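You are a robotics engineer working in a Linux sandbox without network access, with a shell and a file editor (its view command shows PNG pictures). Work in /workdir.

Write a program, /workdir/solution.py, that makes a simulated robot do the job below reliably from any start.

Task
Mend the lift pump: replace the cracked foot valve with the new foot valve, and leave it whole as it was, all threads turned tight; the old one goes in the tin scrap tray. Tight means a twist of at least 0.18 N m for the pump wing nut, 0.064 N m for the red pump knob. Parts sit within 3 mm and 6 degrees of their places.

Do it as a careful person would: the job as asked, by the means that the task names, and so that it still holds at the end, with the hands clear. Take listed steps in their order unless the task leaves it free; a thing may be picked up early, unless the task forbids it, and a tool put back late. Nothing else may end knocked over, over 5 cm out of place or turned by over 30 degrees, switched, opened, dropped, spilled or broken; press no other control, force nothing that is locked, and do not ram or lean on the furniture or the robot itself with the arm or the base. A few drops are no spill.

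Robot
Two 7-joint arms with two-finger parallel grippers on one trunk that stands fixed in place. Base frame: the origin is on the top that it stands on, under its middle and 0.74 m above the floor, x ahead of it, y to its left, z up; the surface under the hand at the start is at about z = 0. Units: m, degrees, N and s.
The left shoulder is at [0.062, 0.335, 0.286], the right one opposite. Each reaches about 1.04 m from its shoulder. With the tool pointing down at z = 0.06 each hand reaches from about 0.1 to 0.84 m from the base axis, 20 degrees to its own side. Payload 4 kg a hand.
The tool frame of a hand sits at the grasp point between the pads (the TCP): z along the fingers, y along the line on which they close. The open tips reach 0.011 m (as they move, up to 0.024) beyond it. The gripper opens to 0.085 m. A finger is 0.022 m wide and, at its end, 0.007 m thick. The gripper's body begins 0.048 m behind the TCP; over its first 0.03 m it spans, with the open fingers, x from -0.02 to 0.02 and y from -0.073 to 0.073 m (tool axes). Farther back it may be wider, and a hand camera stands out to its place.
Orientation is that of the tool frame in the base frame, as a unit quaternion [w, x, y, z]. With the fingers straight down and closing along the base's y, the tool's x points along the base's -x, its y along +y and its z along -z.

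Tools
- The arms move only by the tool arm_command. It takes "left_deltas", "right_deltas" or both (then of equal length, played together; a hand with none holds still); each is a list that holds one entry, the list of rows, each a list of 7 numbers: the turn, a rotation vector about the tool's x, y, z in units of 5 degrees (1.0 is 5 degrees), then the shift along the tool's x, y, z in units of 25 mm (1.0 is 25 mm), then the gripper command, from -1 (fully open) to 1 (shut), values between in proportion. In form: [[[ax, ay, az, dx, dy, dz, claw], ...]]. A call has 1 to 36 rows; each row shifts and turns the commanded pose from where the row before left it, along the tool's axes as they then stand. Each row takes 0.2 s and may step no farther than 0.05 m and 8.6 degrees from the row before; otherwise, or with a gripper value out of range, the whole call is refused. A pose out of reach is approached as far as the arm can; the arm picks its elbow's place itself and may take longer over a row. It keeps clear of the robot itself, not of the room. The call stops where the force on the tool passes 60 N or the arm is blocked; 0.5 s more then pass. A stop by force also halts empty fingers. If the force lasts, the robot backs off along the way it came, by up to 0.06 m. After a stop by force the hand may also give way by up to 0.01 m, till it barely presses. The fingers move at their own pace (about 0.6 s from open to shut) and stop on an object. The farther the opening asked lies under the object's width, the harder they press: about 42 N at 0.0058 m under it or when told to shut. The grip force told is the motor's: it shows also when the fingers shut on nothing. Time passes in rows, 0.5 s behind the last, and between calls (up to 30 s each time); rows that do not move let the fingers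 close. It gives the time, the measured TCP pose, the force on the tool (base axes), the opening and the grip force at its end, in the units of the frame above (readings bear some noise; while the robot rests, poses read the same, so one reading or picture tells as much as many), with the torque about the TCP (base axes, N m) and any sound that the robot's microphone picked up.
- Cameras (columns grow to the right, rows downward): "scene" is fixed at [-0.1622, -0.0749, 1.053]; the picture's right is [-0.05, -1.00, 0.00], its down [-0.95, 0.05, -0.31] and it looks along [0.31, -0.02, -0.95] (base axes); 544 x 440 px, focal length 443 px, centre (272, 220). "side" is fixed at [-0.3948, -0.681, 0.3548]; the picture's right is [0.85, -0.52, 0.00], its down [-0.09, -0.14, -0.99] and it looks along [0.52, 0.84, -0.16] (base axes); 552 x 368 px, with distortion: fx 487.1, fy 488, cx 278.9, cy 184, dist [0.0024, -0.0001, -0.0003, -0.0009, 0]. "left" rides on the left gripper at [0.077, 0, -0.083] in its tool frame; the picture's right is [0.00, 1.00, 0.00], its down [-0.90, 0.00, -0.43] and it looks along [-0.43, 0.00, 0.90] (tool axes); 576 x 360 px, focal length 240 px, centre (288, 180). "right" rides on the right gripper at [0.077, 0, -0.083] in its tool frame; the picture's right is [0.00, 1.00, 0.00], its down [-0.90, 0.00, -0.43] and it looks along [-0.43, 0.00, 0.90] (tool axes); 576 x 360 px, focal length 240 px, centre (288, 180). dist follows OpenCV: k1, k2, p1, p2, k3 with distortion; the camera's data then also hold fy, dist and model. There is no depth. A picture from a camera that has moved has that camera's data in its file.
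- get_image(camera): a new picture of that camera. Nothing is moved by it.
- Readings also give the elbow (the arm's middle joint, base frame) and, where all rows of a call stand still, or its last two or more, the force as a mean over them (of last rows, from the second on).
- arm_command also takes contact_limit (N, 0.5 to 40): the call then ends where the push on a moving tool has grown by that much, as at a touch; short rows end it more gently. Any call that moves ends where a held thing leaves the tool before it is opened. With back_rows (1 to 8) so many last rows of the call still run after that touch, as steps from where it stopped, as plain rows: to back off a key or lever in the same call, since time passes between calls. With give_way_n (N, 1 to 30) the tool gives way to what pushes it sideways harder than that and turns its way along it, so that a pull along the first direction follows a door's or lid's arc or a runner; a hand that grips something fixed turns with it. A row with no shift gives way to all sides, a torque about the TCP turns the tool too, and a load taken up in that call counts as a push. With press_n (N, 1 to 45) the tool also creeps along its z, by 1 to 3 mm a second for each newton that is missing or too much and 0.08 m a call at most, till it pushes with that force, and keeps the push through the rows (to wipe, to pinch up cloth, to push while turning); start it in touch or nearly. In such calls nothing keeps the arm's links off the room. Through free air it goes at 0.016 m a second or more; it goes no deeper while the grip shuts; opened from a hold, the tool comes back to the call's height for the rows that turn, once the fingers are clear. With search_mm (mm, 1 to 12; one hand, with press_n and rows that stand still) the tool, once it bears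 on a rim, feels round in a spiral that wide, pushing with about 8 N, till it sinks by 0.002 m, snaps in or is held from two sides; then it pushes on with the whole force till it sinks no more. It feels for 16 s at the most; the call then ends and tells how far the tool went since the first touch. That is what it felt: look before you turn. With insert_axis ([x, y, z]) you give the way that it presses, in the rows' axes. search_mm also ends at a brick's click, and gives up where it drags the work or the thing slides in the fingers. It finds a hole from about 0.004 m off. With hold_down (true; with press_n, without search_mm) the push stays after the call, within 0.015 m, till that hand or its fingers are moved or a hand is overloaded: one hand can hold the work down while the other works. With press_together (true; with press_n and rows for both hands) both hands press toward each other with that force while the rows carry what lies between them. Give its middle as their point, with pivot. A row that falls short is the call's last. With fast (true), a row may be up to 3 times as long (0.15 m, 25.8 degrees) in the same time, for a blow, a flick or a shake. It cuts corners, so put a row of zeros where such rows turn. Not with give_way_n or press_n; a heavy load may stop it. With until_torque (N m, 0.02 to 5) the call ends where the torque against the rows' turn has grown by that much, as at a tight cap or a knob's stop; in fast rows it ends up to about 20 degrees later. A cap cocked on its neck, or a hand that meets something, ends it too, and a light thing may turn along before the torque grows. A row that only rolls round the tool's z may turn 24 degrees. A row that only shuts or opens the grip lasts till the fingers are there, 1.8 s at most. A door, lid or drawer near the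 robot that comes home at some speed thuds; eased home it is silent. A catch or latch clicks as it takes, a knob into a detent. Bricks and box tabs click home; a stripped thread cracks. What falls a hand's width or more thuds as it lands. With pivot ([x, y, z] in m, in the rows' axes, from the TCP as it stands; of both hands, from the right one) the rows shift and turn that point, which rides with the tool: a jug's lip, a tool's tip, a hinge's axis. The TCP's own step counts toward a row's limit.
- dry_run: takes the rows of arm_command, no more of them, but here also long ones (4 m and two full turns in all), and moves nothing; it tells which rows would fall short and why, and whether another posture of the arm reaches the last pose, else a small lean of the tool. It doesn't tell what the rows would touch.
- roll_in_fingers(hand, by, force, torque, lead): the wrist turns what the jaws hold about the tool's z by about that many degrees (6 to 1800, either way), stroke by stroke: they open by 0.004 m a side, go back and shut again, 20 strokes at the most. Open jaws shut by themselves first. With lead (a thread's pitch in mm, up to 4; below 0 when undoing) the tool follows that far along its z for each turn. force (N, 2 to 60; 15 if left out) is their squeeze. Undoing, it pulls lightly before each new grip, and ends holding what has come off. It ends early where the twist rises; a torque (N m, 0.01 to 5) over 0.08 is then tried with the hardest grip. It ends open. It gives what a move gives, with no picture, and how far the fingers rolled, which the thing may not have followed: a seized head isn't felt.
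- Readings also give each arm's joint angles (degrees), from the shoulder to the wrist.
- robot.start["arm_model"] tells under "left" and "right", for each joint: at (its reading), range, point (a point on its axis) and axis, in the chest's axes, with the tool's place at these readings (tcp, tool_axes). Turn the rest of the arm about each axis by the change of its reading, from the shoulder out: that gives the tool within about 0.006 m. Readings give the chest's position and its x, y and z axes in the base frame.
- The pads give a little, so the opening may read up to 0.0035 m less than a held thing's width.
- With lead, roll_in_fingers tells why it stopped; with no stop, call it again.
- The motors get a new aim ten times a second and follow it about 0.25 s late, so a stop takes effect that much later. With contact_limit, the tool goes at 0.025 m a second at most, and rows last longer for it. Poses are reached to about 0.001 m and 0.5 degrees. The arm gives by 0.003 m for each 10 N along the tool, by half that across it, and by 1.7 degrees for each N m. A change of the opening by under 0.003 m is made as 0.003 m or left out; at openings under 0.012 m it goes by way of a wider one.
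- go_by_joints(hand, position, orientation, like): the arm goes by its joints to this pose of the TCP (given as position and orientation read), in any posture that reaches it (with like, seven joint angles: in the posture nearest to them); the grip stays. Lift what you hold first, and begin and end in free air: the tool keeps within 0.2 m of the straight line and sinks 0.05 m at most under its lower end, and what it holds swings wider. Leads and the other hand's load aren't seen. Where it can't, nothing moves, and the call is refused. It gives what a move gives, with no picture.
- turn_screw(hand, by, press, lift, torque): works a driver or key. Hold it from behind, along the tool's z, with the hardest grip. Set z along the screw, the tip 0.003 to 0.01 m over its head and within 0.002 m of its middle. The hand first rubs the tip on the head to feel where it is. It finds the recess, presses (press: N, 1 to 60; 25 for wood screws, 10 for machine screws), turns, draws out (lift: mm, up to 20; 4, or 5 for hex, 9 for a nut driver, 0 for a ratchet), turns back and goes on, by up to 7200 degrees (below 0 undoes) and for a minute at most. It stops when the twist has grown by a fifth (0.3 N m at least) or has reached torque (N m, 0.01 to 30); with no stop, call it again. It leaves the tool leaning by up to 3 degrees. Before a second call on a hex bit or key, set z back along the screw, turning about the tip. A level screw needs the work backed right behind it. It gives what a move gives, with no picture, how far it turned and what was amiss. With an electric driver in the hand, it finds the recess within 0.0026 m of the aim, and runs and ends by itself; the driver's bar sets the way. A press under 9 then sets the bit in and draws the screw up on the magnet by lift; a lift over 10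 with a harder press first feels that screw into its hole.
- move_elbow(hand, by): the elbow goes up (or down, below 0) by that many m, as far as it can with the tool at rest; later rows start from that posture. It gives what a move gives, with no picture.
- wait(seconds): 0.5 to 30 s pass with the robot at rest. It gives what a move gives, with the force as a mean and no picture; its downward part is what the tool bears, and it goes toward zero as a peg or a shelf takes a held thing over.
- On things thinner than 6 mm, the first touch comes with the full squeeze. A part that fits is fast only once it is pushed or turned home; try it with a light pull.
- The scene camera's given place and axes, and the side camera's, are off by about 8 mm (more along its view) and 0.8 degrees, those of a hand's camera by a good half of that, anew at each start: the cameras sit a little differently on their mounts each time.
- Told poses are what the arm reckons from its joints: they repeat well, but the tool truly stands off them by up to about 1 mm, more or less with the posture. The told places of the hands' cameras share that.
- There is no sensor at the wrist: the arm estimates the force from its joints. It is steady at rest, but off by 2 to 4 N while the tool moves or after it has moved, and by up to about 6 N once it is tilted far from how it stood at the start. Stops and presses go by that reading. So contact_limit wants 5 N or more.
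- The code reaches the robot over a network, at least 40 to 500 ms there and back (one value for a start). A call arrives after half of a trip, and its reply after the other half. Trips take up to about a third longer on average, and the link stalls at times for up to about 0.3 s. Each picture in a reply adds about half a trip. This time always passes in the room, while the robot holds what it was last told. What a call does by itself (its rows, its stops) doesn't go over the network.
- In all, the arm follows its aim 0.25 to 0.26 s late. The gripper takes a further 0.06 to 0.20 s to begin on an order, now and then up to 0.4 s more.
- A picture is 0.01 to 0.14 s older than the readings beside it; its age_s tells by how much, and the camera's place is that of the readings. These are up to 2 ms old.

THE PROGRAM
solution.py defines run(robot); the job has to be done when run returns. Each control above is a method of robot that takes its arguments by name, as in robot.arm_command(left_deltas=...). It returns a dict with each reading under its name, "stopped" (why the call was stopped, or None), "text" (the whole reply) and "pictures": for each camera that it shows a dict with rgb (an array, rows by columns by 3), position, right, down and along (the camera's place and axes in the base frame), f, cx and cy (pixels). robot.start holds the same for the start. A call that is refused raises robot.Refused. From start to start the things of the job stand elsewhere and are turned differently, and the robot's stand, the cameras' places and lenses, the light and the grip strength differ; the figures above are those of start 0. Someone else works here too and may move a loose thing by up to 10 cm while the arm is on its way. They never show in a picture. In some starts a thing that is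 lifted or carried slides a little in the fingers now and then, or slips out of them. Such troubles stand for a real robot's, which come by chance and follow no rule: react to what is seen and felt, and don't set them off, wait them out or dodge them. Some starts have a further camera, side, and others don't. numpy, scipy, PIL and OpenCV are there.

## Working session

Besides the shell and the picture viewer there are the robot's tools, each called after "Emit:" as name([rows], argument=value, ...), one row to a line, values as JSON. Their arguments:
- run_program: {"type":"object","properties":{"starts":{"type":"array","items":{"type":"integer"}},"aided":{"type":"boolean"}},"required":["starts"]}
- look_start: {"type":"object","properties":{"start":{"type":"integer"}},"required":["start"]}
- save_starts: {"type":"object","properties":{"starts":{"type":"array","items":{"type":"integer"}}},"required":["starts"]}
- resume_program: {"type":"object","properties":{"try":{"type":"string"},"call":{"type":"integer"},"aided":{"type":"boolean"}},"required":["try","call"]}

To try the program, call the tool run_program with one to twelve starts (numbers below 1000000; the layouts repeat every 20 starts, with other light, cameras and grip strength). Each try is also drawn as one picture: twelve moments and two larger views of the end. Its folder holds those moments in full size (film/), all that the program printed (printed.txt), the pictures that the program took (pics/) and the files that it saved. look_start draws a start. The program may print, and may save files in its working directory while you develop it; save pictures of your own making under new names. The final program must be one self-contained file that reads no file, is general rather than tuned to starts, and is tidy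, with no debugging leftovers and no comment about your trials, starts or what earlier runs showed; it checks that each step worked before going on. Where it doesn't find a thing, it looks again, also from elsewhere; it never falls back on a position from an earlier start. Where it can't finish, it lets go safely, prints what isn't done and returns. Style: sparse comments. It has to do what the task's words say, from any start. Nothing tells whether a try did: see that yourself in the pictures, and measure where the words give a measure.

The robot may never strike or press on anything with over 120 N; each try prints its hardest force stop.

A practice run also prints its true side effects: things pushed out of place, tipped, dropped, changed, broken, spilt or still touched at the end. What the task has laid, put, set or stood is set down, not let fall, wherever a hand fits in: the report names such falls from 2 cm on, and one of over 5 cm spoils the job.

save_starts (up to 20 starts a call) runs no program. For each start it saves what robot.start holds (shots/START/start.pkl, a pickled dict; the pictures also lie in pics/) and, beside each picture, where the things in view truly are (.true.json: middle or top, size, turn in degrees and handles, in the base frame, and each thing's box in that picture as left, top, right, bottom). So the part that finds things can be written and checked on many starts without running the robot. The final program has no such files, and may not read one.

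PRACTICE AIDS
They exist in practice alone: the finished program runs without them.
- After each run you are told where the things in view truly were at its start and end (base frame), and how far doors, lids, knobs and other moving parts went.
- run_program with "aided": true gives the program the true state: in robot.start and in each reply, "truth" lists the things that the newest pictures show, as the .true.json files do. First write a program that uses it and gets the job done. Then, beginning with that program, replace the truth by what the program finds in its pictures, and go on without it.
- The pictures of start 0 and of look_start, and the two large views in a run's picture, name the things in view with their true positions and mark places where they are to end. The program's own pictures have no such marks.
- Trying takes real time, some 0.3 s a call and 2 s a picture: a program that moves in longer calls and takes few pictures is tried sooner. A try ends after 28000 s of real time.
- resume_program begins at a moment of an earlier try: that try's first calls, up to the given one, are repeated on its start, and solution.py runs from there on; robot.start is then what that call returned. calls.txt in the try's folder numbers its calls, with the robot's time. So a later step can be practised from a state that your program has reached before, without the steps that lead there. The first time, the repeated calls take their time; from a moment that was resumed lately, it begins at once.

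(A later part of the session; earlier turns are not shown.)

```bash
cd /workdir && cat src/b_room.py src/d_job.py
```

```text
# Sizes of the pump; its frame has x along the studs and the spout towards -y.
STUD, STUD_TOP, SEAT_Z, COVER_Z, PISTON_Z = 0.056, 0.150, 0.030, 0.142, 0.052
PITCH, THREAD_TURNS = 0.001, 6
TRAY_FLOOR = 0.004


class Part:
    """A loose part; p is the middle of its foot. Blocks are (x, y, half length, half width, rounding, height)."""

    def __init__(self, name, kind, tips, width, opening, radius, height, blocks, grasp_yaws):
        self.name, self.kind, self.tips, self.width, self.opening = name, kind, tips, width, opening
        self.radius, self.height, self.blocks, self.grasp_yaws = radius, height, blocks, grasp_yaws
        self.p, self.R, self.held = None, np.eye(3), None

    @property
    def yaw(self):
        return yaw_lean(self.R)[0]

    def tool_for(self, p, R):
        """The tool pose that brings the held part to this pose."""
        offset, turned = self.held
        return p - R @ turned.T @ offset, R @ turned.T


def nut(name):
    return Part(name, 'nut', 0.003, 0.0147, 0.034, 0.02, 0.022, [(0, 0, 0.012, 0, 0.008, 0.022)], (0, 180))


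def valve(name, kind):
    return Part(name, kind, 0.008, 0.018, 0.045, 0.016, 0.022, [(0, 0, 0, 0, 0.016, 0.022)], range(0, 360, 15))


def barrel():
    return Part('barrel', 'barrel', 0.069, 0.049, 0.075, 0.065, 0.09,
                [(0, 0, 0, 0, 0.025, 0.09), (0, -0.04, 0, 0.017, 0.008, 0.07)], (35, 145))


def plunger():
    return Part('plunger with cover', 'top', 0.132, 0.038, 0.065, 0.075, 0.158,
                [(0, 0, 0.069, 0.027, 0, 0.06), (0, 0, 0, 0, 0.019, 0.158)], (90, 270))


def hand_balls(width):
    balls = [(0, 0, -0.11, 0.04), (0, 0, -0.17, 0.048), (0, 0, -0.24, 0.048), (0, 0, -0.31, 0.055), (0.085, 0, -0.09, 0.025)]
    for s in (1, -1):
        balls += [(0, s * (width / 2 + 0.004), 0.013, 0.011), (0, s * (width / 2 + 0.008), -0.008, 0.013),
                  (0, s * (width / 3 + 0.026), -0.035, 0.02), (0, s * 0.05, -0.065, 0.022), (0.07, s * 0.025, -0.18, 0.03)]
    return np.array(balls)


class Room:
    """What stands on the table, as upright blocks."""

    def __init__(self):
        self.things = {}
        self.put('trunk', np.zeros(3), 0, [(0, 0, 0, 0, 0.05, 0.07), (-0.02, 0, 0.09, 0.03, 0, 0.12), (-0.07, 0, 0.05, 0, 0.02, 1.0)])
        for side in (1, -1):
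            self.put('shoulder %d' % side, np.array([0.06, 0.33 * side, 0]), 0, [(0, 0, 0, 0, 0.065, 0.75)])

    def put(self, name, p, yaw, blocks):
        self.things[name] = [(*(p + spun(yaw) @ [x, y, 0])[:2], np.radians(yaw), a, b, r, p[2] + top) for x, y, a, b, r, top in blocks]

    def stand(self, part):
        if tilt(part.R) < 20:
            self.put(part.name, part.p, part.yaw, part.blocks)
        else:
            self.put(part.name, at(part.p + part.R[:, 2] * part.height / 2, 0), bearing(part.R[:, 2]),
                     [(0, 0, part.height / 2, part.radius, 0, 1.3 * part.radius)])

    def beside(self, points, without=()):
        """Level distances from each point to each block, and the blocks' heights."""
        x, y, yaw, a, b, r, top = np.array([k for name, blocks in self.things.items() if name not in without for k in blocks]).T
        dx, dy = points[:, 0, None] - x, points[:, 1, None] - y
        u, v = np.abs(dx * np.cos(yaw) + dy * np.sin(yaw)) - a, np.abs(dy * np.cos(yaw) - dx * np.sin(yaw)) - b
        return np.hypot(np.maximum(u, 0), np.maximum(v, 0)) - r, top

    def gaps(self, p, R, widths, load=None, without=()):
        balls = np.vstack([hand_balls(width) for width in widths])
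        centres, radii = p + balls[:, :3] @ R.T, balls[:, 3]
        bottoms = centres[:, 2] - radii
        if load:
            foot = p + R @ load.held[0]
            centres, radii = np.vstack([centres, foot]), np.append(radii, load.radius)
            bottoms = np.append(bottoms, foot[2] - load.radius * np.sin(np.radians(min(tilt(R @ load.held[1]), 90))))
        level, top = self.beside(centres, without)
        return level - radii[:, None], bottoms[:, None] - top, bottoms

    def clearance(self, p, R, width, without=()):
        level, above, bottoms = self.gaps(p, R, [width], None, without)
        return min(np.maximum(level, above).min(), bottoms.min() + 0.03)

    def route(self, arm, goal, goal_R, width):
        """Stops round the shoulder from the arm's aim to the goal, no higher than what is on the way demands."""
        ends = []
        for p, R in ((arm.aim, arm.aim_R), (goal, goal_R)):
            az = bearing(p - arm.shoulder)
            ends.append(np.array([apart(p, arm.shoulder), az, az + arm.sign * (arm.roll(p, R) - 180), p[2], *yaw_lean(R @ DOWN)[1]]))
        a, b = ends
        swept = np.hypot(b[0] - a[0], np.radians(b[1] - a[1]) * max(a[0], b[0]))
        n = max(1, int(np.ceil(max(swept / 0.035, np.hypot(b[2] - a[2], np.linalg.norm(b[4:] - a[4:])) / 7.8))))
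        poses, need = [], []
        for t in np.linspace(0, 1, n + 1):
            r, az, yaw, z, *lean = a + (b - a) * t
            p, R = at(arm.shoulder + r * heading(az), z), turn(lean) @ upright(yaw)
            level, above, bottoms = self.gaps(p, R, np.linspace(0, max(width, arm.width), 3), arm.load)
            crossed = (level < 0.015) & (above > -0.4)
            poses.append((p, R))
            need.append(z + max(0, 0.02 - above[crossed].min(initial=1), 0.02 - bottoms.min()))
        need = np.array(need)
        heights = np.minimum(np.maximum.accumulate(need), np.maximum.accumulate(need[::-1])[::-1])
        padded = np.pad(heights, 1, mode='edge')
        heights = np.maximum(heights, np.maximum(padded[:-2], padded[2:]) - 0.015)
        stops = [(arm.within_reach(at(p, z), R), R, width) for (p, R), z in zip(poses, heights)]
        if heights[0] > a[3] + 0.01:
            stops.insert(0, stops[0])
        if heights[-1] > b[3] + 0.002:
            stops += [stops[-1], (goal, goal_R, width)]
        return stops

    def free_spot(self, part, arms, near):
        """The nearest place where the part can stand with room for a hand around it."""
        grid = np.mgrid[-0.42:0.421:0.015, -0.42:0.421:0.015].reshape(2, -1).T + near[:2]
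        grid = grid[(np.abs(grid[:, 1]) < 0.36) & (grid[:, 0] > 0.0)]
        level, top = self.beside(grid, [part.name])
        room = np.where(top > 0.06, 0.075, 0.05) + (0.04 if part.height > 0.05 else 0)
        cost = np.hypot(*(grid - near[:2]).T) + 10 * np.maximum(room - level, 0).max(1) + 10 * np.maximum(0.05 - grid[:, 0], 0)
        for arm in arms:
            cost += 20 * np.maximum(np.abs(np.hypot(*(grid - arm.shoulder[:2]).T) - 0.445) - 0.165, 0)
        return at(grid[np.argmin(cost)], 0)


class Job:
    def __init__(self, robot):
        self.robot, self.room, self.eyes = robot, Room(), Eyes(robot)
        self.arms = [Arm(robot, 'right'), Arm(robot, 'left')]
        self.nuts = [nut('first wing nut'), nut('second wing nut')]
        self.top, self.barrel, self.calibrated = plunger(), barrel(), []
        self.old, self.new = valve('cracked valve', 'old'), valve('new valve', 'new')

    def say(self, arm, *text):
        print('%.0f' % arm.reply['time_s'], arm.side[0], *text, np.round(arm.p * 1000, 1), 'g%.1f' % (arm.gap * 1000), 'j', np.round(arm.joints)[[2, 6]], 'Fz', arm.force[2], 'sag %.0f' % (arm.sag() * 1000))

    def use(self, arm):
        for other in self.arms:
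            if other is not arm:
                self.withdraw(other)
        if arm.resting:
            arm.unfold()
        if arm not in self.calibrated:
            self.calibrated.append(arm)
            az = bearing(self.centre - arm.shoulder)
            rolls = (100, 0, -100) if arm.sign * arm.joints[6] > 0 else (-100, 0, 100)
            for roll, z in zip(rolls, (0.3, 0.26, 0.3) if self.top.name in self.room.things and apart(self.top.p, self.centre) < 0.01 else (0.24, 0.2, 0.24)):
                self.travel(arm, at(self.centre, z), upright(az + 180 + roll), OPEN)
                self.eyes.shoot(arm, 'calibrate')
                self.say(arm, 'view')
        return arm

    def withdraw(self, arm):
        if not arm.resting:
            self.travel(arm, *arm.ready)
            arm.fold()
            self.eyes.shoot(arm, 'rest')

    def travel(self, arm, p, R, width=None):
        why = arm.follow(self.room.route(arm, p, R, arm.width if width is None else width))
        if why:
            raise Failed('the way was blocked: ' + why)
        if arm.sag() > 0.04:
            self.say(arm, 'elbow', arm.reply[arm.side + '_elbow'], arm.joints)
            arm.note(self.robot.move_elbow(hand=arm.side, by=float(arm.sag())))
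            self.say(arm, 'raised', arm.reply[arm.side + '_elbow'], arm.joints, arm.reply['stopped'], np.round(1000 * (arm.p - arm.aim), 1))

    def best(self, arms, poses, width, without=(), lift=0.05):
        """The most comfortable of these tool poses, and the arm for it."""
        ranked = []
        for arm in arms:
            for p, R in poses:
                roll = abs(arm.roll(p, R))
                if roll < 160 and arm.reaches(p, R) and arm.reaches(p + UP * lift, R):
                    free = self.room.clearance(p, R, width, without)
                    if free > 0.002:
                        cost = (tilt(R @ DOWN) / 4 + 100 * max(0.035 - free, 0) + max(roll - 90, 0) / 20
                                + abs(arm.roll(p, R) - arm.joints[6]) / 300 + 0.5 * (arm is not self.worker))
                        ranked.append((cost, len(ranked), arm, p, R))
        if not ranked:
            raise Failed('no hand gets there')
        return min(ranked)[2:]

    def survey(self):
        cover = self.eyes.true('pump cover')
        self.centre, self.yaw = at(cover['centre'], 0), cover['yaw']
        leaflet = self.eyes.true('leaflet')
        self.room.put('leaflet', at(leaflet['centre'], 0), leaflet['yaw'], [(0, y, 0.21, 0.033, 0, h) for y, h in ((-0.064, 0.1), (0, 0.19), (0.064, 0.27))])
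        self.room.put('pump', self.centre, self.yaw, [(0, 0, 0.095, 0.058, 0, SEAT_Z), (STUD, 0, 0, 0, 0.006, STUD_TOP), (-STUD, 0, 0, 0, 0.006, STUD_TOP)])
        self.new.p, self.new.R, _ = self.eyes.pose(self.new)
        self.studs = [self.centre + s * STUD * heading(self.yaw) for s in (1, -1)]
        for part, p in zip((*self.nuts, self.top, self.barrel, self.old),
                           (*[at(s, COVER_Z) for s in self.studs], at(self.centre, PISTON_Z), at(self.centre, SEAT_Z), at(self.centre, SEAT_Z))):
            part.p, part.R = p, spun(self.yaw)
        for part in (*self.nuts, self.top, self.barrel, self.old, self.new):
            self.room.stand(part)
        self.worker = min(self.arms, key=lambda arm: abs(apart(self.centre, arm.shoulder) - 0.45) - 0.03 * arm.sign)
        self.use(self.worker)
        self.eyes.shoot(None, 'survey')
        self.find_tray()

    def find_tray(self):
        o = self.eyes.true('tray')
        self.tray = at(o.get('centre', o.get('top')), 0)
        self.room.put('tray', self.tray, o['yaw'], [(0, 0, 0.05, 0.045, 0, 0.024)])

    def grasps(self, part):
        poses = []
        for yaw in part.grasp_yaws:
            for lean in (0, 4, -4, 10, -10, 18, -18, 26, -26, 34, -34):
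                R = upright(part.yaw + yaw, lean)
                poses.append((part.p + UP * (part.tips + 0.009 * abs(np.sin(np.radians(lean)))) - TIP * R[:, 2], R))
        return poses

    def pick(self, part, arms, look=True):
        for _ in range(4):
            arm, p, R = self.best(arms, self.grasps(part), part.opening, self.around(part))
            self.use(arm)
            clear = max(part.height - part.tips + 0.025, 0.05)
            self.travel(arm, p + UP * clear, R, part.opening)
            if not look:
                break
            self.eyes.shoot(arm, 'hover ' + part.kind)
            seen = self.eyes.pose(part)
            if seen is None:
                self.eyes.shoot(None, 'lost ' + part.kind)
                seen = self.eyes.pose(part)
            if seen[2] > 10:
                raise Failed(part.name + ' has fallen over')
            moved = apart(seen[0], part.p)
            if moved > 0.003 or (part.kind != 'new' and part.kind != 'old' and abs(wrap(yaw_lean(seen[1])[0] - part.yaw, 180)) > 2):
                self.say(arm, 'MOVED', part.name, np.round(seen[0] - part.p, 4), yaw_lean(seen[1])[0] - part.yaw)
                part.p, part.R = seen[:2]
                self.room.stand(part)
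            else:
                break
        if arm.go(p, contact_limit=8):
            self.say(arm, 'touched on the way down')
        self.grip(arm, part)
        return arm

    def around(self, part):
        return [part.name] + ([self.barrel.name] if part is self.top else [])

    def grip(self, arm, part):
        arm.go(width=part.width - 0.008)
        self.say(arm, 'grip', part.name)
        if abs(arm.gap - part.width) > 0.004:
            raise Lost('missed the ' + part.name)
        part.held, arm.load = (arm.aim_R.T @ (part.p - arm.aim), arm.aim_R.T @ part.R), part
        self.room.things.pop(part.name, None)

    def check(self, arm, tag):
        part = arm.load
        self.eyes.shoot(arm, tag + ' ' + part.kind)
        part.p = arm.p + arm.R @ part.held[0]
        seen = self.eyes.pose(part)
        if seen is None:
            raise Lost(part.name + ' is gone')
        off = arm.R.T @ (seen[0] - part.p)
        self.say(arm, tag, part.name, 'off', np.round(off * 1000, 1), 'yaw %.1f tilt %d' % (wrap(yaw_lean(seen[1])[0] - yaw_lean(arm.R @ part.held[1])[0]), seen[2]))
        if np.linalg.norm(off) > 0.03:
            raise Lost(part.name + ' is gone')
        if np.linalg.norm(off) > 0.0015:
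            print('   SLID')
            part.held = (part.held[0] + off, part.held[1])

    def lift(self, arm, z):
        why = arm.go(arm.aim + UP * (z - arm.load.p[2]), step=0.02)
        if why:
            raise Failed('could not lift: ' + why)
        self.check(arm, 'lifted')

    def lower(self, arm, p, R, start=0.012, limit=6):
        """Brings the held part down to this pose until it touches; returns how far it stays above it."""
        tool, tool_R = arm.load.tool_for(p, R)
        arm.go(tool + UP * start, tool_R, step=0.02)
        why = arm.go(tool - UP * 0.005, contact_limit=limit)
        self.say(arm, 'lowered', arm.load.name, 'err', np.round((arm.p - tool) * 1000, 1), bool(why))
        return arm.p[2] - tool[2]

    def release(self, arm, p=None):
        part = arm.load
        part.p, part.R = arm.p + arm.R @ part.held[0], spun(yaw_lean(arm.R @ part.held[1])[0])
        arm.load = None
        arm.go(width=part.opening)
        arm.go(arm.aim + UP * max(part.height - part.tips + 0.025, 0.05))
        self.room.stand(part)
        self.eyes.shoot(arm, 'left ' + part.kind)
        seen = self.eyes.pose(part)
        self.say(arm, 'left', part.name, seen and (np.round(seen[0], 4), round(yaw_lean(seen[1])[0]), seen[2]), 'believed', np.round(part.p, 4), round(part.yaw))

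    def carry(self, arm, p, turns, above, without=()):
        """Carries the held part to a little above this place, in the handiest of these turns; returns that turn."""
        part = arm.load
        _, tool, R = self.best([arm], [part.tool_for(p, R) for R in turns], part.opening, without)
        self.travel(arm, tool + UP * above, R)
        self.check(arm, 'carried')
        return R @ part.held[1]

    def park(self, arm):
        spot = self.room.free_spot(arm.load, [arm], self.centre)
        R = self.carry(arm, spot, [spun(arm.load.yaw + y) for y in range(0, 360, 15)], 0.03)
        self.lower(arm, spot, R)
        self.release(arm)

    def finger(self, arm, stud):
        """Tool poses that put the shut fingertips on a circle round the stud, leaning away from the knob."""
        out = bearing(stud - self.centre)
        yaw = min((out, out + 180), key=lambda y: abs(arm.roll(stud, upright(y))))
        R = turn(12 * heading(out + 90)) @ upright(yaw)

        def pose(angle, turns_up):
            return at(stud + 0.0235 * heading(angle), COVER_Z + 0.009 + PITCH * max(turns_up, 0)) - TIP * R[:, 2], R, 0.0
        return yaw, pose

    def finger_down(self, arm, pose):
        p, R, _ = pose
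        arm.go(at(arm.aim, max(arm.aim[2], 0.21)))
        if apart(arm.aim, p) > 0.04:
            self.travel(arm, at(p, 0.245), R, 0.0)
        arm.go(at(p, 0.21), R, 0.0)
        arm.go(p + UP * 0.016)
        return not arm.go(p, contact_limit=6)

    def undo(self, part, stud):
        arm = self.use(self.worker)
        yaw, pose = self.finger(arm, stud)
        wings = part.yaw
        total = 360 * THREAD_TURNS - 20 - (wings + 360 * THREAD_TURNS - 20 - (yaw - 45)) % 180
        self.finger_down(arm, pose(wings + 90, 0))
        angles = np.linspace(wings + 90, wings + 180 + total - 41, int(total / 22))[1:]
        why = arm.follow([pose(a, (a - wings - 140) / 360) for a in angles])
        self.say(arm, 'spun', why)
        arm.go(arm.aim + UP * 0.025)
        part.p, part.R = at(stud, COVER_Z + PITCH * total / 360), spun(yaw - 45)
        p = part.p + UP * (part.tips + TIP)
        arm.go(p + UP * 0.03, upright(yaw - 45), part.opening)
        self.eyes.shoot(arm, 'undone nut')
        print(self.eyes.true('wing nut', part.p), yaw - 45)
        arm.go(p, contact_limit=8)
        self.grip(arm, part)
        arm.go(R=upright(yaw + 40))
        arm.go(p + UP * 0.004)
        self.say(arm, 'pulled')
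        if arm.p[2] < p[2] + 0.002:
            raise Failed('still on')
        part.R = spun(yaw + 40)
        self.lift(arm, STUD_TOP + 0.02)
        self.park(arm)

    def seat(self, arm, p, R, start, high):
        """Lowers the part into its place, feeling for it if it catches on a rim."""
        left = self.lower(arm, p, R, start)
        if left > high:
            arm.follow([(arm.aim, arm.aim_R, arm.width)] * 2, press_n=8, search_mm=3)
            left = arm.p[2] - arm.load.tool_for(p, R)[0][2]
            self.say(arm, 'SEARCHED', round(left * 1000, 1))
        return left <= high

    def fasten(self, part, stud):
        arm = self.pick(part, [self.worker])
        self.lift(arm, 0.03)
        yaw, pose = self.finger(arm, stud)
        start = at(stud, COVER_Z + PITCH * THREAD_TURNS)
        R = upright(yaw + 15) @ part.held[1]
        tool, tool_R = part.tool_for(start, R)
        self.travel(arm, tool + UP * 0.025, tool_R)
        self.check(arm, 'carried')
        self.seat(arm, start, R, 0.007, 0.001)
        z = arm.p[2]
        arm.go(arm.aim - UP * 0.0005, upright(yaw - 50))
        arm.go(at(arm.aim, z + 0.0035))
        self.say(arm, 'pulled')
        if arm.p[2] > z + 0.002:
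            raise Failed('not on')
        arm.go(at(arm.aim, z))
        self.release(arm)
        wings = yaw - 35
        self.finger_down(arm, pose(wings - 90, THREAD_TURNS))
        seat = wings - 180 - (360 * THREAD_TURNS - 60) + 41
        why = arm.follow([pose(a, (a - seat) / 360) for a in np.arange(wings - 90, seat + 150, -22.5)[1:]])
        angles = np.arange(seat + 150, seat - 300, -15)
        why = arm.follow([pose(a, (a - seat) / 360) for a in angles], contact_limit=25)
        end = angles[arm.rows_done - 1]
        self.say(arm, 'tight', bool(why), end - seat)
        arm.follow([pose(end + 30, 0), pose(end + 45, 0), (pose(end + 45, 0)[0] + UP * 0.04, arm.aim_R, 0.0)])
        self.eyes.shoot(arm, 'tight nut')
        print(self.eyes.true('wing nut', at(stud, 0.15)), yaw)
        part.p, part.R = at(stud, COVER_Z), spun(end - 41)
        self.room.stand(part)

    def run(self):
        self.survey()
        for part, stud in zip(self.nuts, self.studs):
            self.undo(part, stud)
        for part in (self.top, self.barrel):
            arm = self.pick(part, [self.worker])
            self.lift(arm, STUD_TOP + 0.02)
            self.park(arm)
        self.old.grasp_yaws = (45, 135, 225, 315)
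        drops = [(at(self.tray, 0.012) - TIP * R[:, 2], R) for R in [upright(y, lean) for y in range(0, 360, 15) for lean in (0, 10, -10, 20, -20)]]
        arm = self.pick(self.old, [self.best(self.arms, drops, 0.03, ['tray'])[0]])
        self.lift(arm, 0.07)
        turns = [upright(y, lean) @ self.old.held[1] for y in range(0, 360, 15) for lean in (0, 10, -10, 20, -20)]
        for _ in range(3):
            R = self.carry(arm, at(self.tray, TRAY_FLOOR), turns, 0.06, ['tray'])
            tray = self.tray
            self.find_tray()
            if apart(tray, self.tray) < 0.003:
                break
            print('TRAY MOVED', self.tray - tray)
        self.lower(arm, at(self.tray, TRAY_FLOOR), R, 0.02)
        self.release(arm)
        for _ in range(2):
            arm = self.pick(self.new, self.arms)
            self.lift(arm, 0.03)
            if tilt(arm.aim_R @ DOWN) < 5:
                break
            self.park(arm)
        hand = yaw_lean(arm.aim_R @ DOWN)[0]
        R = self.carry(arm, at(self.centre, SEAT_Z), [spun(self.new.yaw - hand + self.yaw + y) for y in (45, 135, 225, 315)], 0.03)
        self.seat(arm, at(self.centre, SEAT_Z), R, 0.012, 0.002)
        self.release(arm)
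        arm = self.pick(self.barrel, [self.worker])
        self.lift(arm, 0.03)
        R = self.carry(arm, at(self.centre, SEAT_Z), [spun(self.yaw)], 0.035)
        self.seat(arm, at(self.centre, SEAT_Z), R, 0.026, 0.002)
        self.release(arm)
        arm = self.pick(self.top, [self.worker])
        self.lift(arm, 0.03)
        R = self.carry(arm, at(self.centre, PISTON_Z), [spun(self.yaw), spun(self.yaw + 180)], 0.088)
        self.seat(arm, at(self.centre, 0.09), R, 0.037, 0.002)
        self.eyes.shoot(arm, 'cover on')
        print(self.eyes.true('pump cover'))
        self.lower(arm, at(self.centre, PISTON_Z), R, 0.012, 10)
        self.release(arm)
        for part, stud in zip(self.nuts, self.studs):
            self.fasten(part, stud)
        self.withdraw(self.worker)


def run(robot):
    job = Job(robot)
    try:
        job.run()
    except Failed as why:
        print('FAILED', why)
        arm = [a for a in job.arms if not a.resting][0]
        arm.note(robot.wait(seconds=2))
        job.eyes.shoot(arm, 'failed')
        job.eyes.shoot(None, 'failed')
        print([(o['name'], o['centre'], o['yaw'], o['tilt']) for o in job.eyes.last['truth'] if 'centre' in o])
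```

```bash
cd /workdir && cat vis.py t3.py shotlib.py src/c_truth.py && cat mock.py && cat dims.py | head -80
```

```text
import numpy as np, cv2, pickle
from PIL import Image
from mont import mont
import shotlib
exec(''.join(open('src/%s.py'%n).read() for n in ('a_base','b_parts','c_eyes')))
class FakeArm:
    def __init__(s,sh): s.p,s.R,s.gap=sh['p'],sh['R'],sh['gap']
def view_of(sh,mount=None):
    a=FakeArm(sh) if sh['p'] is not None else None
    v=View(sh['pic'],np.zeros(6) if mount is None else mount,[a.p+q@a.R.T for q in fingers(a.gap)] if a else []); v.rgb=sh['pic']['rgb']; return v
class R0:
    def __init__(s,st): s.start=st
def overlay(v,shapes,crop=None,k=2,cover=True):
    im=cv2.resize(v.rgb,None,fx=k,fy=k,interpolation=cv2.INTER_CUBIC)
    for pts,c in list(shapes)+([(p,5) for p in v.cover] if cover else []):
        h=cv2.convexHull(np.round(np.clip(v.project(pts)*k-.5,-3e4,3e4)*8).astype(np.int32))
        cv2.polylines(im,[h],True,[(255,255,0),(0,255,255),(0,0,255),(255,0,255),(255,255,255),(255,0,0)][c],1,cv2.LINE_AA,3)
    if crop is not None: x,y,w,h=[int(c*k) for c in crop]; im=im[max(y,0):y+h,max(x,0):x+w]
    return Image.fromarray(im)
class FakeRoom:
    def __init__(s): s.things=[]
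    def holds(s,p): return (p[...,0]>-.12)&(np.hypot(p[...,0],p[...,1])<.85)&(np.abs(p[...,1])<.55)
    def floor(s,p,thing): return 0
def whole_pump():
    parts=[(Plunger(),(0,0,PISTON_Z)),(Stand(),(0,0,0)),(Barrel(),(0,0,SEAT_Z)),(Nut('a'),(STUD,0,COVER_Z)),(Nut('b'),(-STUD,0,COVER_Z))]
    return Thing('whole pump',[s for t,p in parts for s in t.placed((np.array(p,float),np.eye(3)))])
def layout(s):
    import json
    T={}
    for cam in ('scene','side','left','right'):
        for o in json.load(open('shots/%d/pics/000_%s.true.json'%(s,cam)))['things']:
            T.setdefault(o['name'],o); o.setdefault('centre',o.get('top'))
    return T
def err(pose,o,span=360): 
    if pose is None: return None
    return '%5.1f %5.1f %5.1f'%(*((pose[0]-o['centre'])[:2]*1000),wrap(yaw_lean(pose[1])[0]-o['yaw'],span))
from vis import *
import time,sys
for s in map(int,sys.argv[1:]) if len(sys.argv)>1 else range(20):
    st=pickle.load(open('shots/%d/start.pkl'%s,'rb')); L=layout(s); room=FakeRoom(); E=Eyes(None,room,[Arm(R0(st),k) for k in('right','left')]); v=E.view(st['pictures']); out=[]; t=time.time()
    for th,name,span in((whole_pump(),'pump cover',360),(Leaflet(),'leaflet',360),(Valve('new',BRASS),'new foot valve',1)):
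        m,pose=E.search(th,v,[(0,0)]); out.append('%.2f %s'%(m,err(pose,L[name],span)))
        if m>.2: th.p,th.R=pose; room.things.append(th)
    m,pose=E.tray(v,np.array([.3,0,0]),.5,cell=.003); out.append('%.2f %s'%(m,err(pose,L['tin scrap tray'],180)))
    print('%2d'%s,' | '.join(out),'%.1fs'%(time.time()-t))
import pickle, cv2, numpy as np, glob
def load(run):
    S=pickle.load(open('runs/%s/shots.pkl'%run,'rb'))
    for s in S:
        s['pic']['rgb']=cv2.imdecode(s['pic'].pop('png'),1)[...,::-1].copy()
        for k in ('position','right','down','along'): s['pic'][k]=np.array(s['pic'][k],float)
    return S
if __name__=='__main__':
    import sys
    from mont import mont
    from PIL import Image
    S=load(sys.argv[1]); sel=eval(sys.argv[2]) if len(sys.argv)>2 else range(len(S))
    sel=[i%len(S) for i in sel]
    mont([Image.fromarray(S[i]['pic']['rgb']) for i in sel],'v/s.png',int(sys.argv[3]) if len(sys.argv)>3 else 4,float(sys.argv[4]) if len(sys.argv)>4 else .75,['%d %s'%(i,S[i]['tag']) for i in sel])


import pickle


class Eyes:
    NAMES = {'nut': 'wing nut', 'barrel': 'barrel', 'top': 'pump cover', 'new': 'new foot', 'old': 'cracked'}

    def __init__(self, robot):
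        self.robot, self.shots, self.last, self.known = robot, [], robot.start, {}

    def shoot(self, arm, tag):
        side = arm.side if arm else 'scene'
        r = self.robot.get_image(camera=side)
        self.last = r
        pic = dict(r['pictures'][side])
        pic['png'] = cv2.imencode('.png', pic.pop('rgb')[..., ::-1])[1]
        self.shots.append(dict(tag=tag, side=side, pic=pic, truth=r['truth'], t=arm and arm.reply['time_s'], p=arm and arm.p, R=arm and arm.R, gap=arm and arm.gap,
                               held=arm and arm.load and (arm.load.kind, arm.load.held)))
        pickle.dump(self.shots, open('shots.pkl', 'wb'))
        return r

    def true(self, name, near=None):
        c = [o for o in self.last['truth'] if name in o['name'] and ('centre' in o or 'top' in o)]
        if not c:
            return self.known.get(name) if 'tray' in name else None
        self.known[name] = c[0]
        return c[0] if near is None else min(c, key=lambda o: np.linalg.norm(np.array(o['centre']) - near))

    def pose(self, part):
        o = self.true(self.NAMES[part.kind], part.p if part.kind == 'nut' else None)
        if o is None:
            return None
        p = at(o['centre'], o['foot_top_z'][0])
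        if part.kind == 'barrel':
            p = p + 0.0195 * heading(o['yaw'] + 90)
        if part.kind == 'top':
            p = at(p, self.true('knob')['foot_top_z'][1] - 0.158)
        return p, spun(o['yaw']), o['tilt']
import sys, json, pickle, numpy as np, importlib, io, contextlib
from scipy.spatial.transform import Rotation as Rot
import solution as S
def layout(s):
    T=[]
    for cam in ('scene','side','left','right'):
        for o in json.load(open('shots/%d/pics/000_%s.true.json'%(s,cam)))['things']:
            if not any(t['name']==o['name'] for t in T): T.append(o)
    return {o['name']:o for o in T}
class Refused(Exception): pass
class Mock:
    Refused=Refused
    def __init__(s,n):
        s.start=pickle.load(open('shots/%d/start.pkl'%n,'rb')); s.L=L=layout(n); s.t=0; s.notes=[]; s.pics=0; s.calls=0
        s.A={k:dict(p=np.array(s.start[k+'_position']),R=S.DOWN.copy(),w=0.085,gap=0.085,hold=None) for k in('left','right')}
        c=S.at(L['pump cover']['centre'],0); y=L['pump cover']['yaw']; s.c=c; s.y=y
        s.O={'n1':[S.at(c+.056*S.heading(y),.148),S.spun(y-45)],'n2':[S.at(c-.056*S.heading(y),.148),S.spun(y-45)],'top':[S.at(c,.052),S.spun(y)],'barrel':[S.at(c,.03),S.spun(y)],'old':[S.at(c,.03),S.spun(y)],'new':[S.at(L['new foot valve']['centre'],0),np.eye(3)]}
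        s.W={'n1':(.0147,.003),'n2':(.0147,.003),'top':(.038,.132),'barrel':(.049,.069),'old':(.018,.008),'new':(.018,.008)}
        s.was=set(); s.start.update(s.rep())
    def truth(s):
        T=[s.L['leaflet'],s.L['tin scrap tray']]
        for k,(p,R) in s.O.items():
            nm={'n1':'pump wing nut','n2':'pump wing nut','top':'pump cover','barrel':'pump barrel','old':'cracked foot valve','new':'new foot valve'}[k]
            y=S.yaw_lean(R)[0]; c=p-(0.0195*S.heading(y+90) if k=='barrel' else 0)
            T.append(dict(name=nm,centre=list(c),yaw=y,tilt=S.tilt(R),foot_top_z=[p[2],0]))
            if k=='top': T.append(dict(name='red pump knob',centre=list(c),yaw=y,tilt=0,foot_top_z=[0,p[2]+.158]))
        return T
    def rep(s,why=None):
        r=dict(stopped=why,time_s=s.t,text='',truth=s.truth()); s.calls+=1
        for k,a in s.A.items():
            x,y,z,w=Rot.from_matrix(a['R']).as_quat(); sg=1 if k=='right' else -1
            j7=S.wrap(180+sg*(S.yaw_lean(a['R']@S.DOWN)[0]-S.bearing(a['p']-np.array([.062,-.335*sg,0]))))
            r.update({k+'_position':list(a['p']),k+'_orientation':[w,x,y,z],k+'_wrist_force':[0,0,0],k+'_finger_gap':a['gap'],k+'_joint angles':[0]*6+[j7],k+'_grasp_force':0})
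        return r
    def reach(s,k):
        a=s.A[k]; d=np.linalg.norm(a['p']-.3095*a['R'][:,2]-np.array([.062,.335 if k=='left' else -.335,.286]))
        if not .245<d<.73: s.notes.append('reach %s %.3f t%.0f'%(k,d,s.t))
    def go_by_joints(s,hand,position,orientation,like):
        w,x,y,z=orientation; s.A[hand].update(p=np.array(position),R=Rot.from_quat([x,y,z,w]).as_matrix()); s.t+=3.5; s.reach(hand); return s.rep()
    def wait(s,seconds): s.t+=seconds; return s.rep()
    def get_image(s,camera):
        s.pics+=1; r=dict(truth=s.truth(),text=''); r['pictures']={camera:dict(rgb=np.zeros((4,4,3),np.uint8))}; return r
    def arm_command(s,left_deltas=None,right_deltas=None,**o):
        k='left' if left_deltas else 'right'; rows=(left_deltas or right_deltas)[0]; a=s.A[k]; s.t+=.7
        assert 1<=len(rows)<=36
        for i,r in enumerate(rows):
            rv=np.array(r[:3])*5; d=np.array(r[3:6])*.025
            assert np.linalg.norm(d)<=.05 and abs(r[6])<=1,r
            assert np.linalg.norm(rv)<=8.6 or (not rv[:2].any() and not d[:2].any() and abs(rv[2])<=24),r
            s.t+=max(.2,np.linalg.norm(d)/.025 if 'contact_limit' in o else 0)
            p0=a['p']; a['p']=a['p']+a['R']@d; a['R']=a['R']@S.turn(rv); a['w']=(1-r[6])*.085/2; s.reach(k)
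            if a['hold'] and a['w']>s.W[a['hold'][0]][0]:
                n=a['hold'][0]; a['hold']=None; s.was.add(n)
            if not a['hold']:
                a['gap']=a['w']; tip=a['p']+a['R'][:,2]*.024
                for n,(p,R) in s.O.items():
                    if np.linalg.norm(p+S.UP*s.W[n][1]-tip)<.007 and 0.001<a['w']<s.W[n][0]:
                        if n in('n1','n2') and n not in s.was: R=s.O[n][1]=S.spun(S.yaw_lean(a['R']@S.DOWN)[0])
                        a['hold']=(n,a['R'].T@(p-a['p']),a['R'].T@R); a['gap']=s.W[n][0]; s.t+=.5
            if a['hold']:
                n,o_,Q=a['hold']; p=a['p']+a['R']@o_; floor=0; tr=s.L['tin scrap tray']
                if S.apart(p,tr.get('centre',tr.get('top')))<.04: floor=.004
                if S.apart(p,s.c)<.005: floor=.052 if n=='top' else .03
                onstud=n in('n1','n2') and abs(S.apart(p,s.c)-.056)<.003
                if onstud: floor=.1478
                why=None
                if onstud and n in s.was and s.O[n][0][2]<.1485 and p[2]>.1485:
                    a['p']=a['p']+S.UP*(.148-p[2]); p[2]=.148
                if p[2]<floor-1e-4 and 'contact_limit' in o:
                    a['p']=a['p']+S.UP*(floor-p[2]); p[2]=floor; why="stopped in row %d: on the row's line"%(i+1)
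                s.O[n]=[p,a['R']@Q]
                if why: return s.rep(why)
            if o.get('contact_limit',0)>20 and i==11: return s.rep("stopped in row %d: on the row's line"%(i+1))
        return s.rep()
if __name__=='__main__':
    S.pickle=type('P',(),dict(dump=staticmethod(lambda *a:None)))
    for n in map(int,sys.argv[1:]) if len(sys.argv)>1 else range(20):
        m=Mock(n); out=io.StringIO()
        try:
            with contextlib.redirect_stdout(out): S.run(m)
        except Exception as e:
            import traceback; traceback.print_exc()
        T=out.getvalue()
        if len(sys.argv)==2: print(T)
        print(n,'t%.0f'%m.t,'pics',m.pics,'calls',m.calls,m.notes[:3],[l for l in T.split('\n') if 'FAILED' in l],' | '.join(' '.join(l.split()[1:2]+l.split('believed')[1].split()[:3]) for l in T.split('\n') if ' left ' in l)[:230])
from vis import *
from mock import layout
import time
D0=dict(bl=.19,bw=.115,bl2=.19,bw2=.115,bh=.018,pl=.14,pw=.07,cl=.138,cw=.054,boss=.013,k1=.012,k2=.019,k3=.013,kz1=.127,kz2=.141,kz3=.153,br=.025,sr=.007,sz=.062,sy=.05,ey=.057,ez=.046,hub=.0077,wt=.002,fl=.016,st=.009,ft=0.)
names=list(D0)
def shapes(d,kind,slide=0):
    if kind=='pump':
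        studs=[(turned((r,lo),(r,hi),x=x),PLAIN) for x in(STUD,-STUD) for r,lo,hi in((.006,SEAT_Z,.132),(.003,.132,STUD_TOP))]
        return [(np.vstack([box(d['bl'],d['bw'],0,d['bh']-.004),box(d['bl2'],d['bw2'],d['bh'],d['bh'])]),RED),(box(d['pl'],d['pw'],.018,.03),GREEN)]+studs
    if kind=='nut':
        wing=np.array([(r,y,z) for r,z in((7.5,3.2),(17,8.6),(19,16),(17.8,21.5),(10.3,21.5),(7.5,10.7)) for y in(-d['wt']*1e3,d['wt']*1e3)])/1000
        return [(turned((d['hub'],0),(d['hub'],.011)),BRASS),(wing,BRASS),(wing*(-1,1,1),BRASS)]
    if kind in('new','old'):
        c=BRASS if kind=='new' else BLACK
        return [(turned((d['fl'],0),(d['fl'],.0045)),c),(turned((d['st'],.0045),(d['st'],.022)),c)]
    if kind=='barrel': return [(turned((d['br'],0),(d['br'],.09)),BRASS),(tube(d['sr'],(0,-.025,d['sz']),(0,-d['sy'],d['sz'])),BRASS),(tube(d['sr'],(0,-d['sy'],d['sz']),(0,-d['ey'],d['ez'])),BRASS)]
    if kind=='top': return [(turned((.0195,0),(.0195,.039)),PLAIN),(box(d['cl'],d['cw'],.039+slide,.049+slide),GREEN),(turned((d['boss'],.049+slide),(d['boss'],.059+slide)),BRASS),(turned((.005,.059+slide),(.005,.127)),PLAIN),(turned((d['k1'],d['kz1']),(d['k2'],d['kz2']),(d['k2'],d['kz3']),(d['k3'],.158)),RED)]
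data=[]; cams={}
for run in('022_start0','022_start7','022_start8','022_start15'):
    S=shotlib.load(run); L=layout(int(run.split('start')[1])); c=at(L['pump cover']['centre'],0); y=L['pump cover']['yaw']; known={}
    for i,sh in enumerate(S):
        if sh['p'] is None or sh['tag'] in('rest','failed'): continue
        if not(sh['tag']=='calibrate' or sh['tag'].split()[0] in('hover','left') or sh['tag'] in('lifted barrel','lifted top')): continue
        items=[('pump',c,spun(y),0)]; cov=[o for o in sh['truth'] if o['name']=='pump cover']
        for t in true_things(sh):
            k={'pump wing nut':'nut','new foot valve':'new','cracked foot valve':'old','pump barrel':'barrel','top':'top'}.get(t.name)
            if k: items.append((k,t.p,t.R,(cov[0]['foot_top_z'][0]-t.p[2]-.039) if k=='top' and cov else 0))
        v=view_of(sh); ci=cams.setdefault((run,sh['side']),len(cams))
        pts=np.vstack([p+q@R.T for k,p,R,s in items for q,_ in shapes(D0,k,s) if apart(p,sh['p'])<.06])
        if i%2 and sh['tag']!='calibrate': continue
        data.append((ci,v,Window(v,pts,15,260),items,sh['tag']))
print(len(data),len(cams))
def res(item,d,m,blur):
    ci,v,w,items,_=item
    sh=sorted([(p+q@R.T,c) for k,p,R,s in items for q,c in shapes(d,k,s)],key=lambda s:s[0][:,2].max())
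    return cv2.GaussianBlur(((w.draw(sh,v.frame(m))-w.seen)*w.weight)[...,:3],(0,0),blur)[::2,::2].ravel()*2
x=np.array([D0[n] for n in names]); M=np.zeros((len(cams),6)); nd=len(x)
ms=np.array([.0005,.0005,.001,.15,.15,.3])
for it,blur in enumerate((5,4,3,2,2,1.3,1.3,1.3)):
    t=time.time(); n=nd+M.size; H=np.zeros((n,n)); g=np.zeros(n); cost=0
    for item in data:
        ci=item[0]; d=dict(zip(names,x)); r=res(item,d,M[ci],blur); cost+=r@r; cols=[]; idx=[]
        for j in range(6):
            e=np.eye(6)[j]*ms[j]*blur/1.5; cols.append((res(item,d,M[ci]+e,blur)-res(item,d,M[ci]-e,blur))/(2*e[j])); idx.append(nd+6*ci+j)
        if it>2:
          for j,nm in enumerate(names):
            cols.append((res(item,{**d,nm:d[nm]+.0006},M[ci],blur)-res(item,{**d,nm:d[nm]-.0006},M[ci],blur))/.0012); idx.append(j)
        J=np.array(cols,float); H[np.ix_(idx,idx)]+=J@J.T; g[idx]+=J@r
    pr=np.r_[np.full(nd,.001),np.tile([.004,.004,.008,.5,.5,.5],len(cams))]; cur=np.r_[x-[D0[n] for n in names],M.ravel()]
    dx=np.linalg.solve(H+np.diag(pr**-2.),-g-cur/pr**2); x+=dx[:nd]; M+=dx[nd:].reshape(-1,6); print(it,round(cost),round(time.time()-t))
print({n:round(v*1000,1) for n,v in zip(names,x)}); print(cams); print(np.round(M*[1e3,1e3,1e3,1,1,1],2))
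pickle.dump((dict(zip(names,x)),cams,M),open('dims.pkl','wb'))
ims=[]
for k in (0,3,5,6,8,9,22,24,26):
    ci,v,w,items,tag=data[k]; v.mount=M[ci]; d=dict(zip(names,x))
    ims.append(overlay(v,[(p+q@R.T,c) for k,p,R,s in items for q,c in shapes(d,k,s)],k=1.8,crop=(130,40,316,260)))
mont(ims,'v/a.png',3,1)
```

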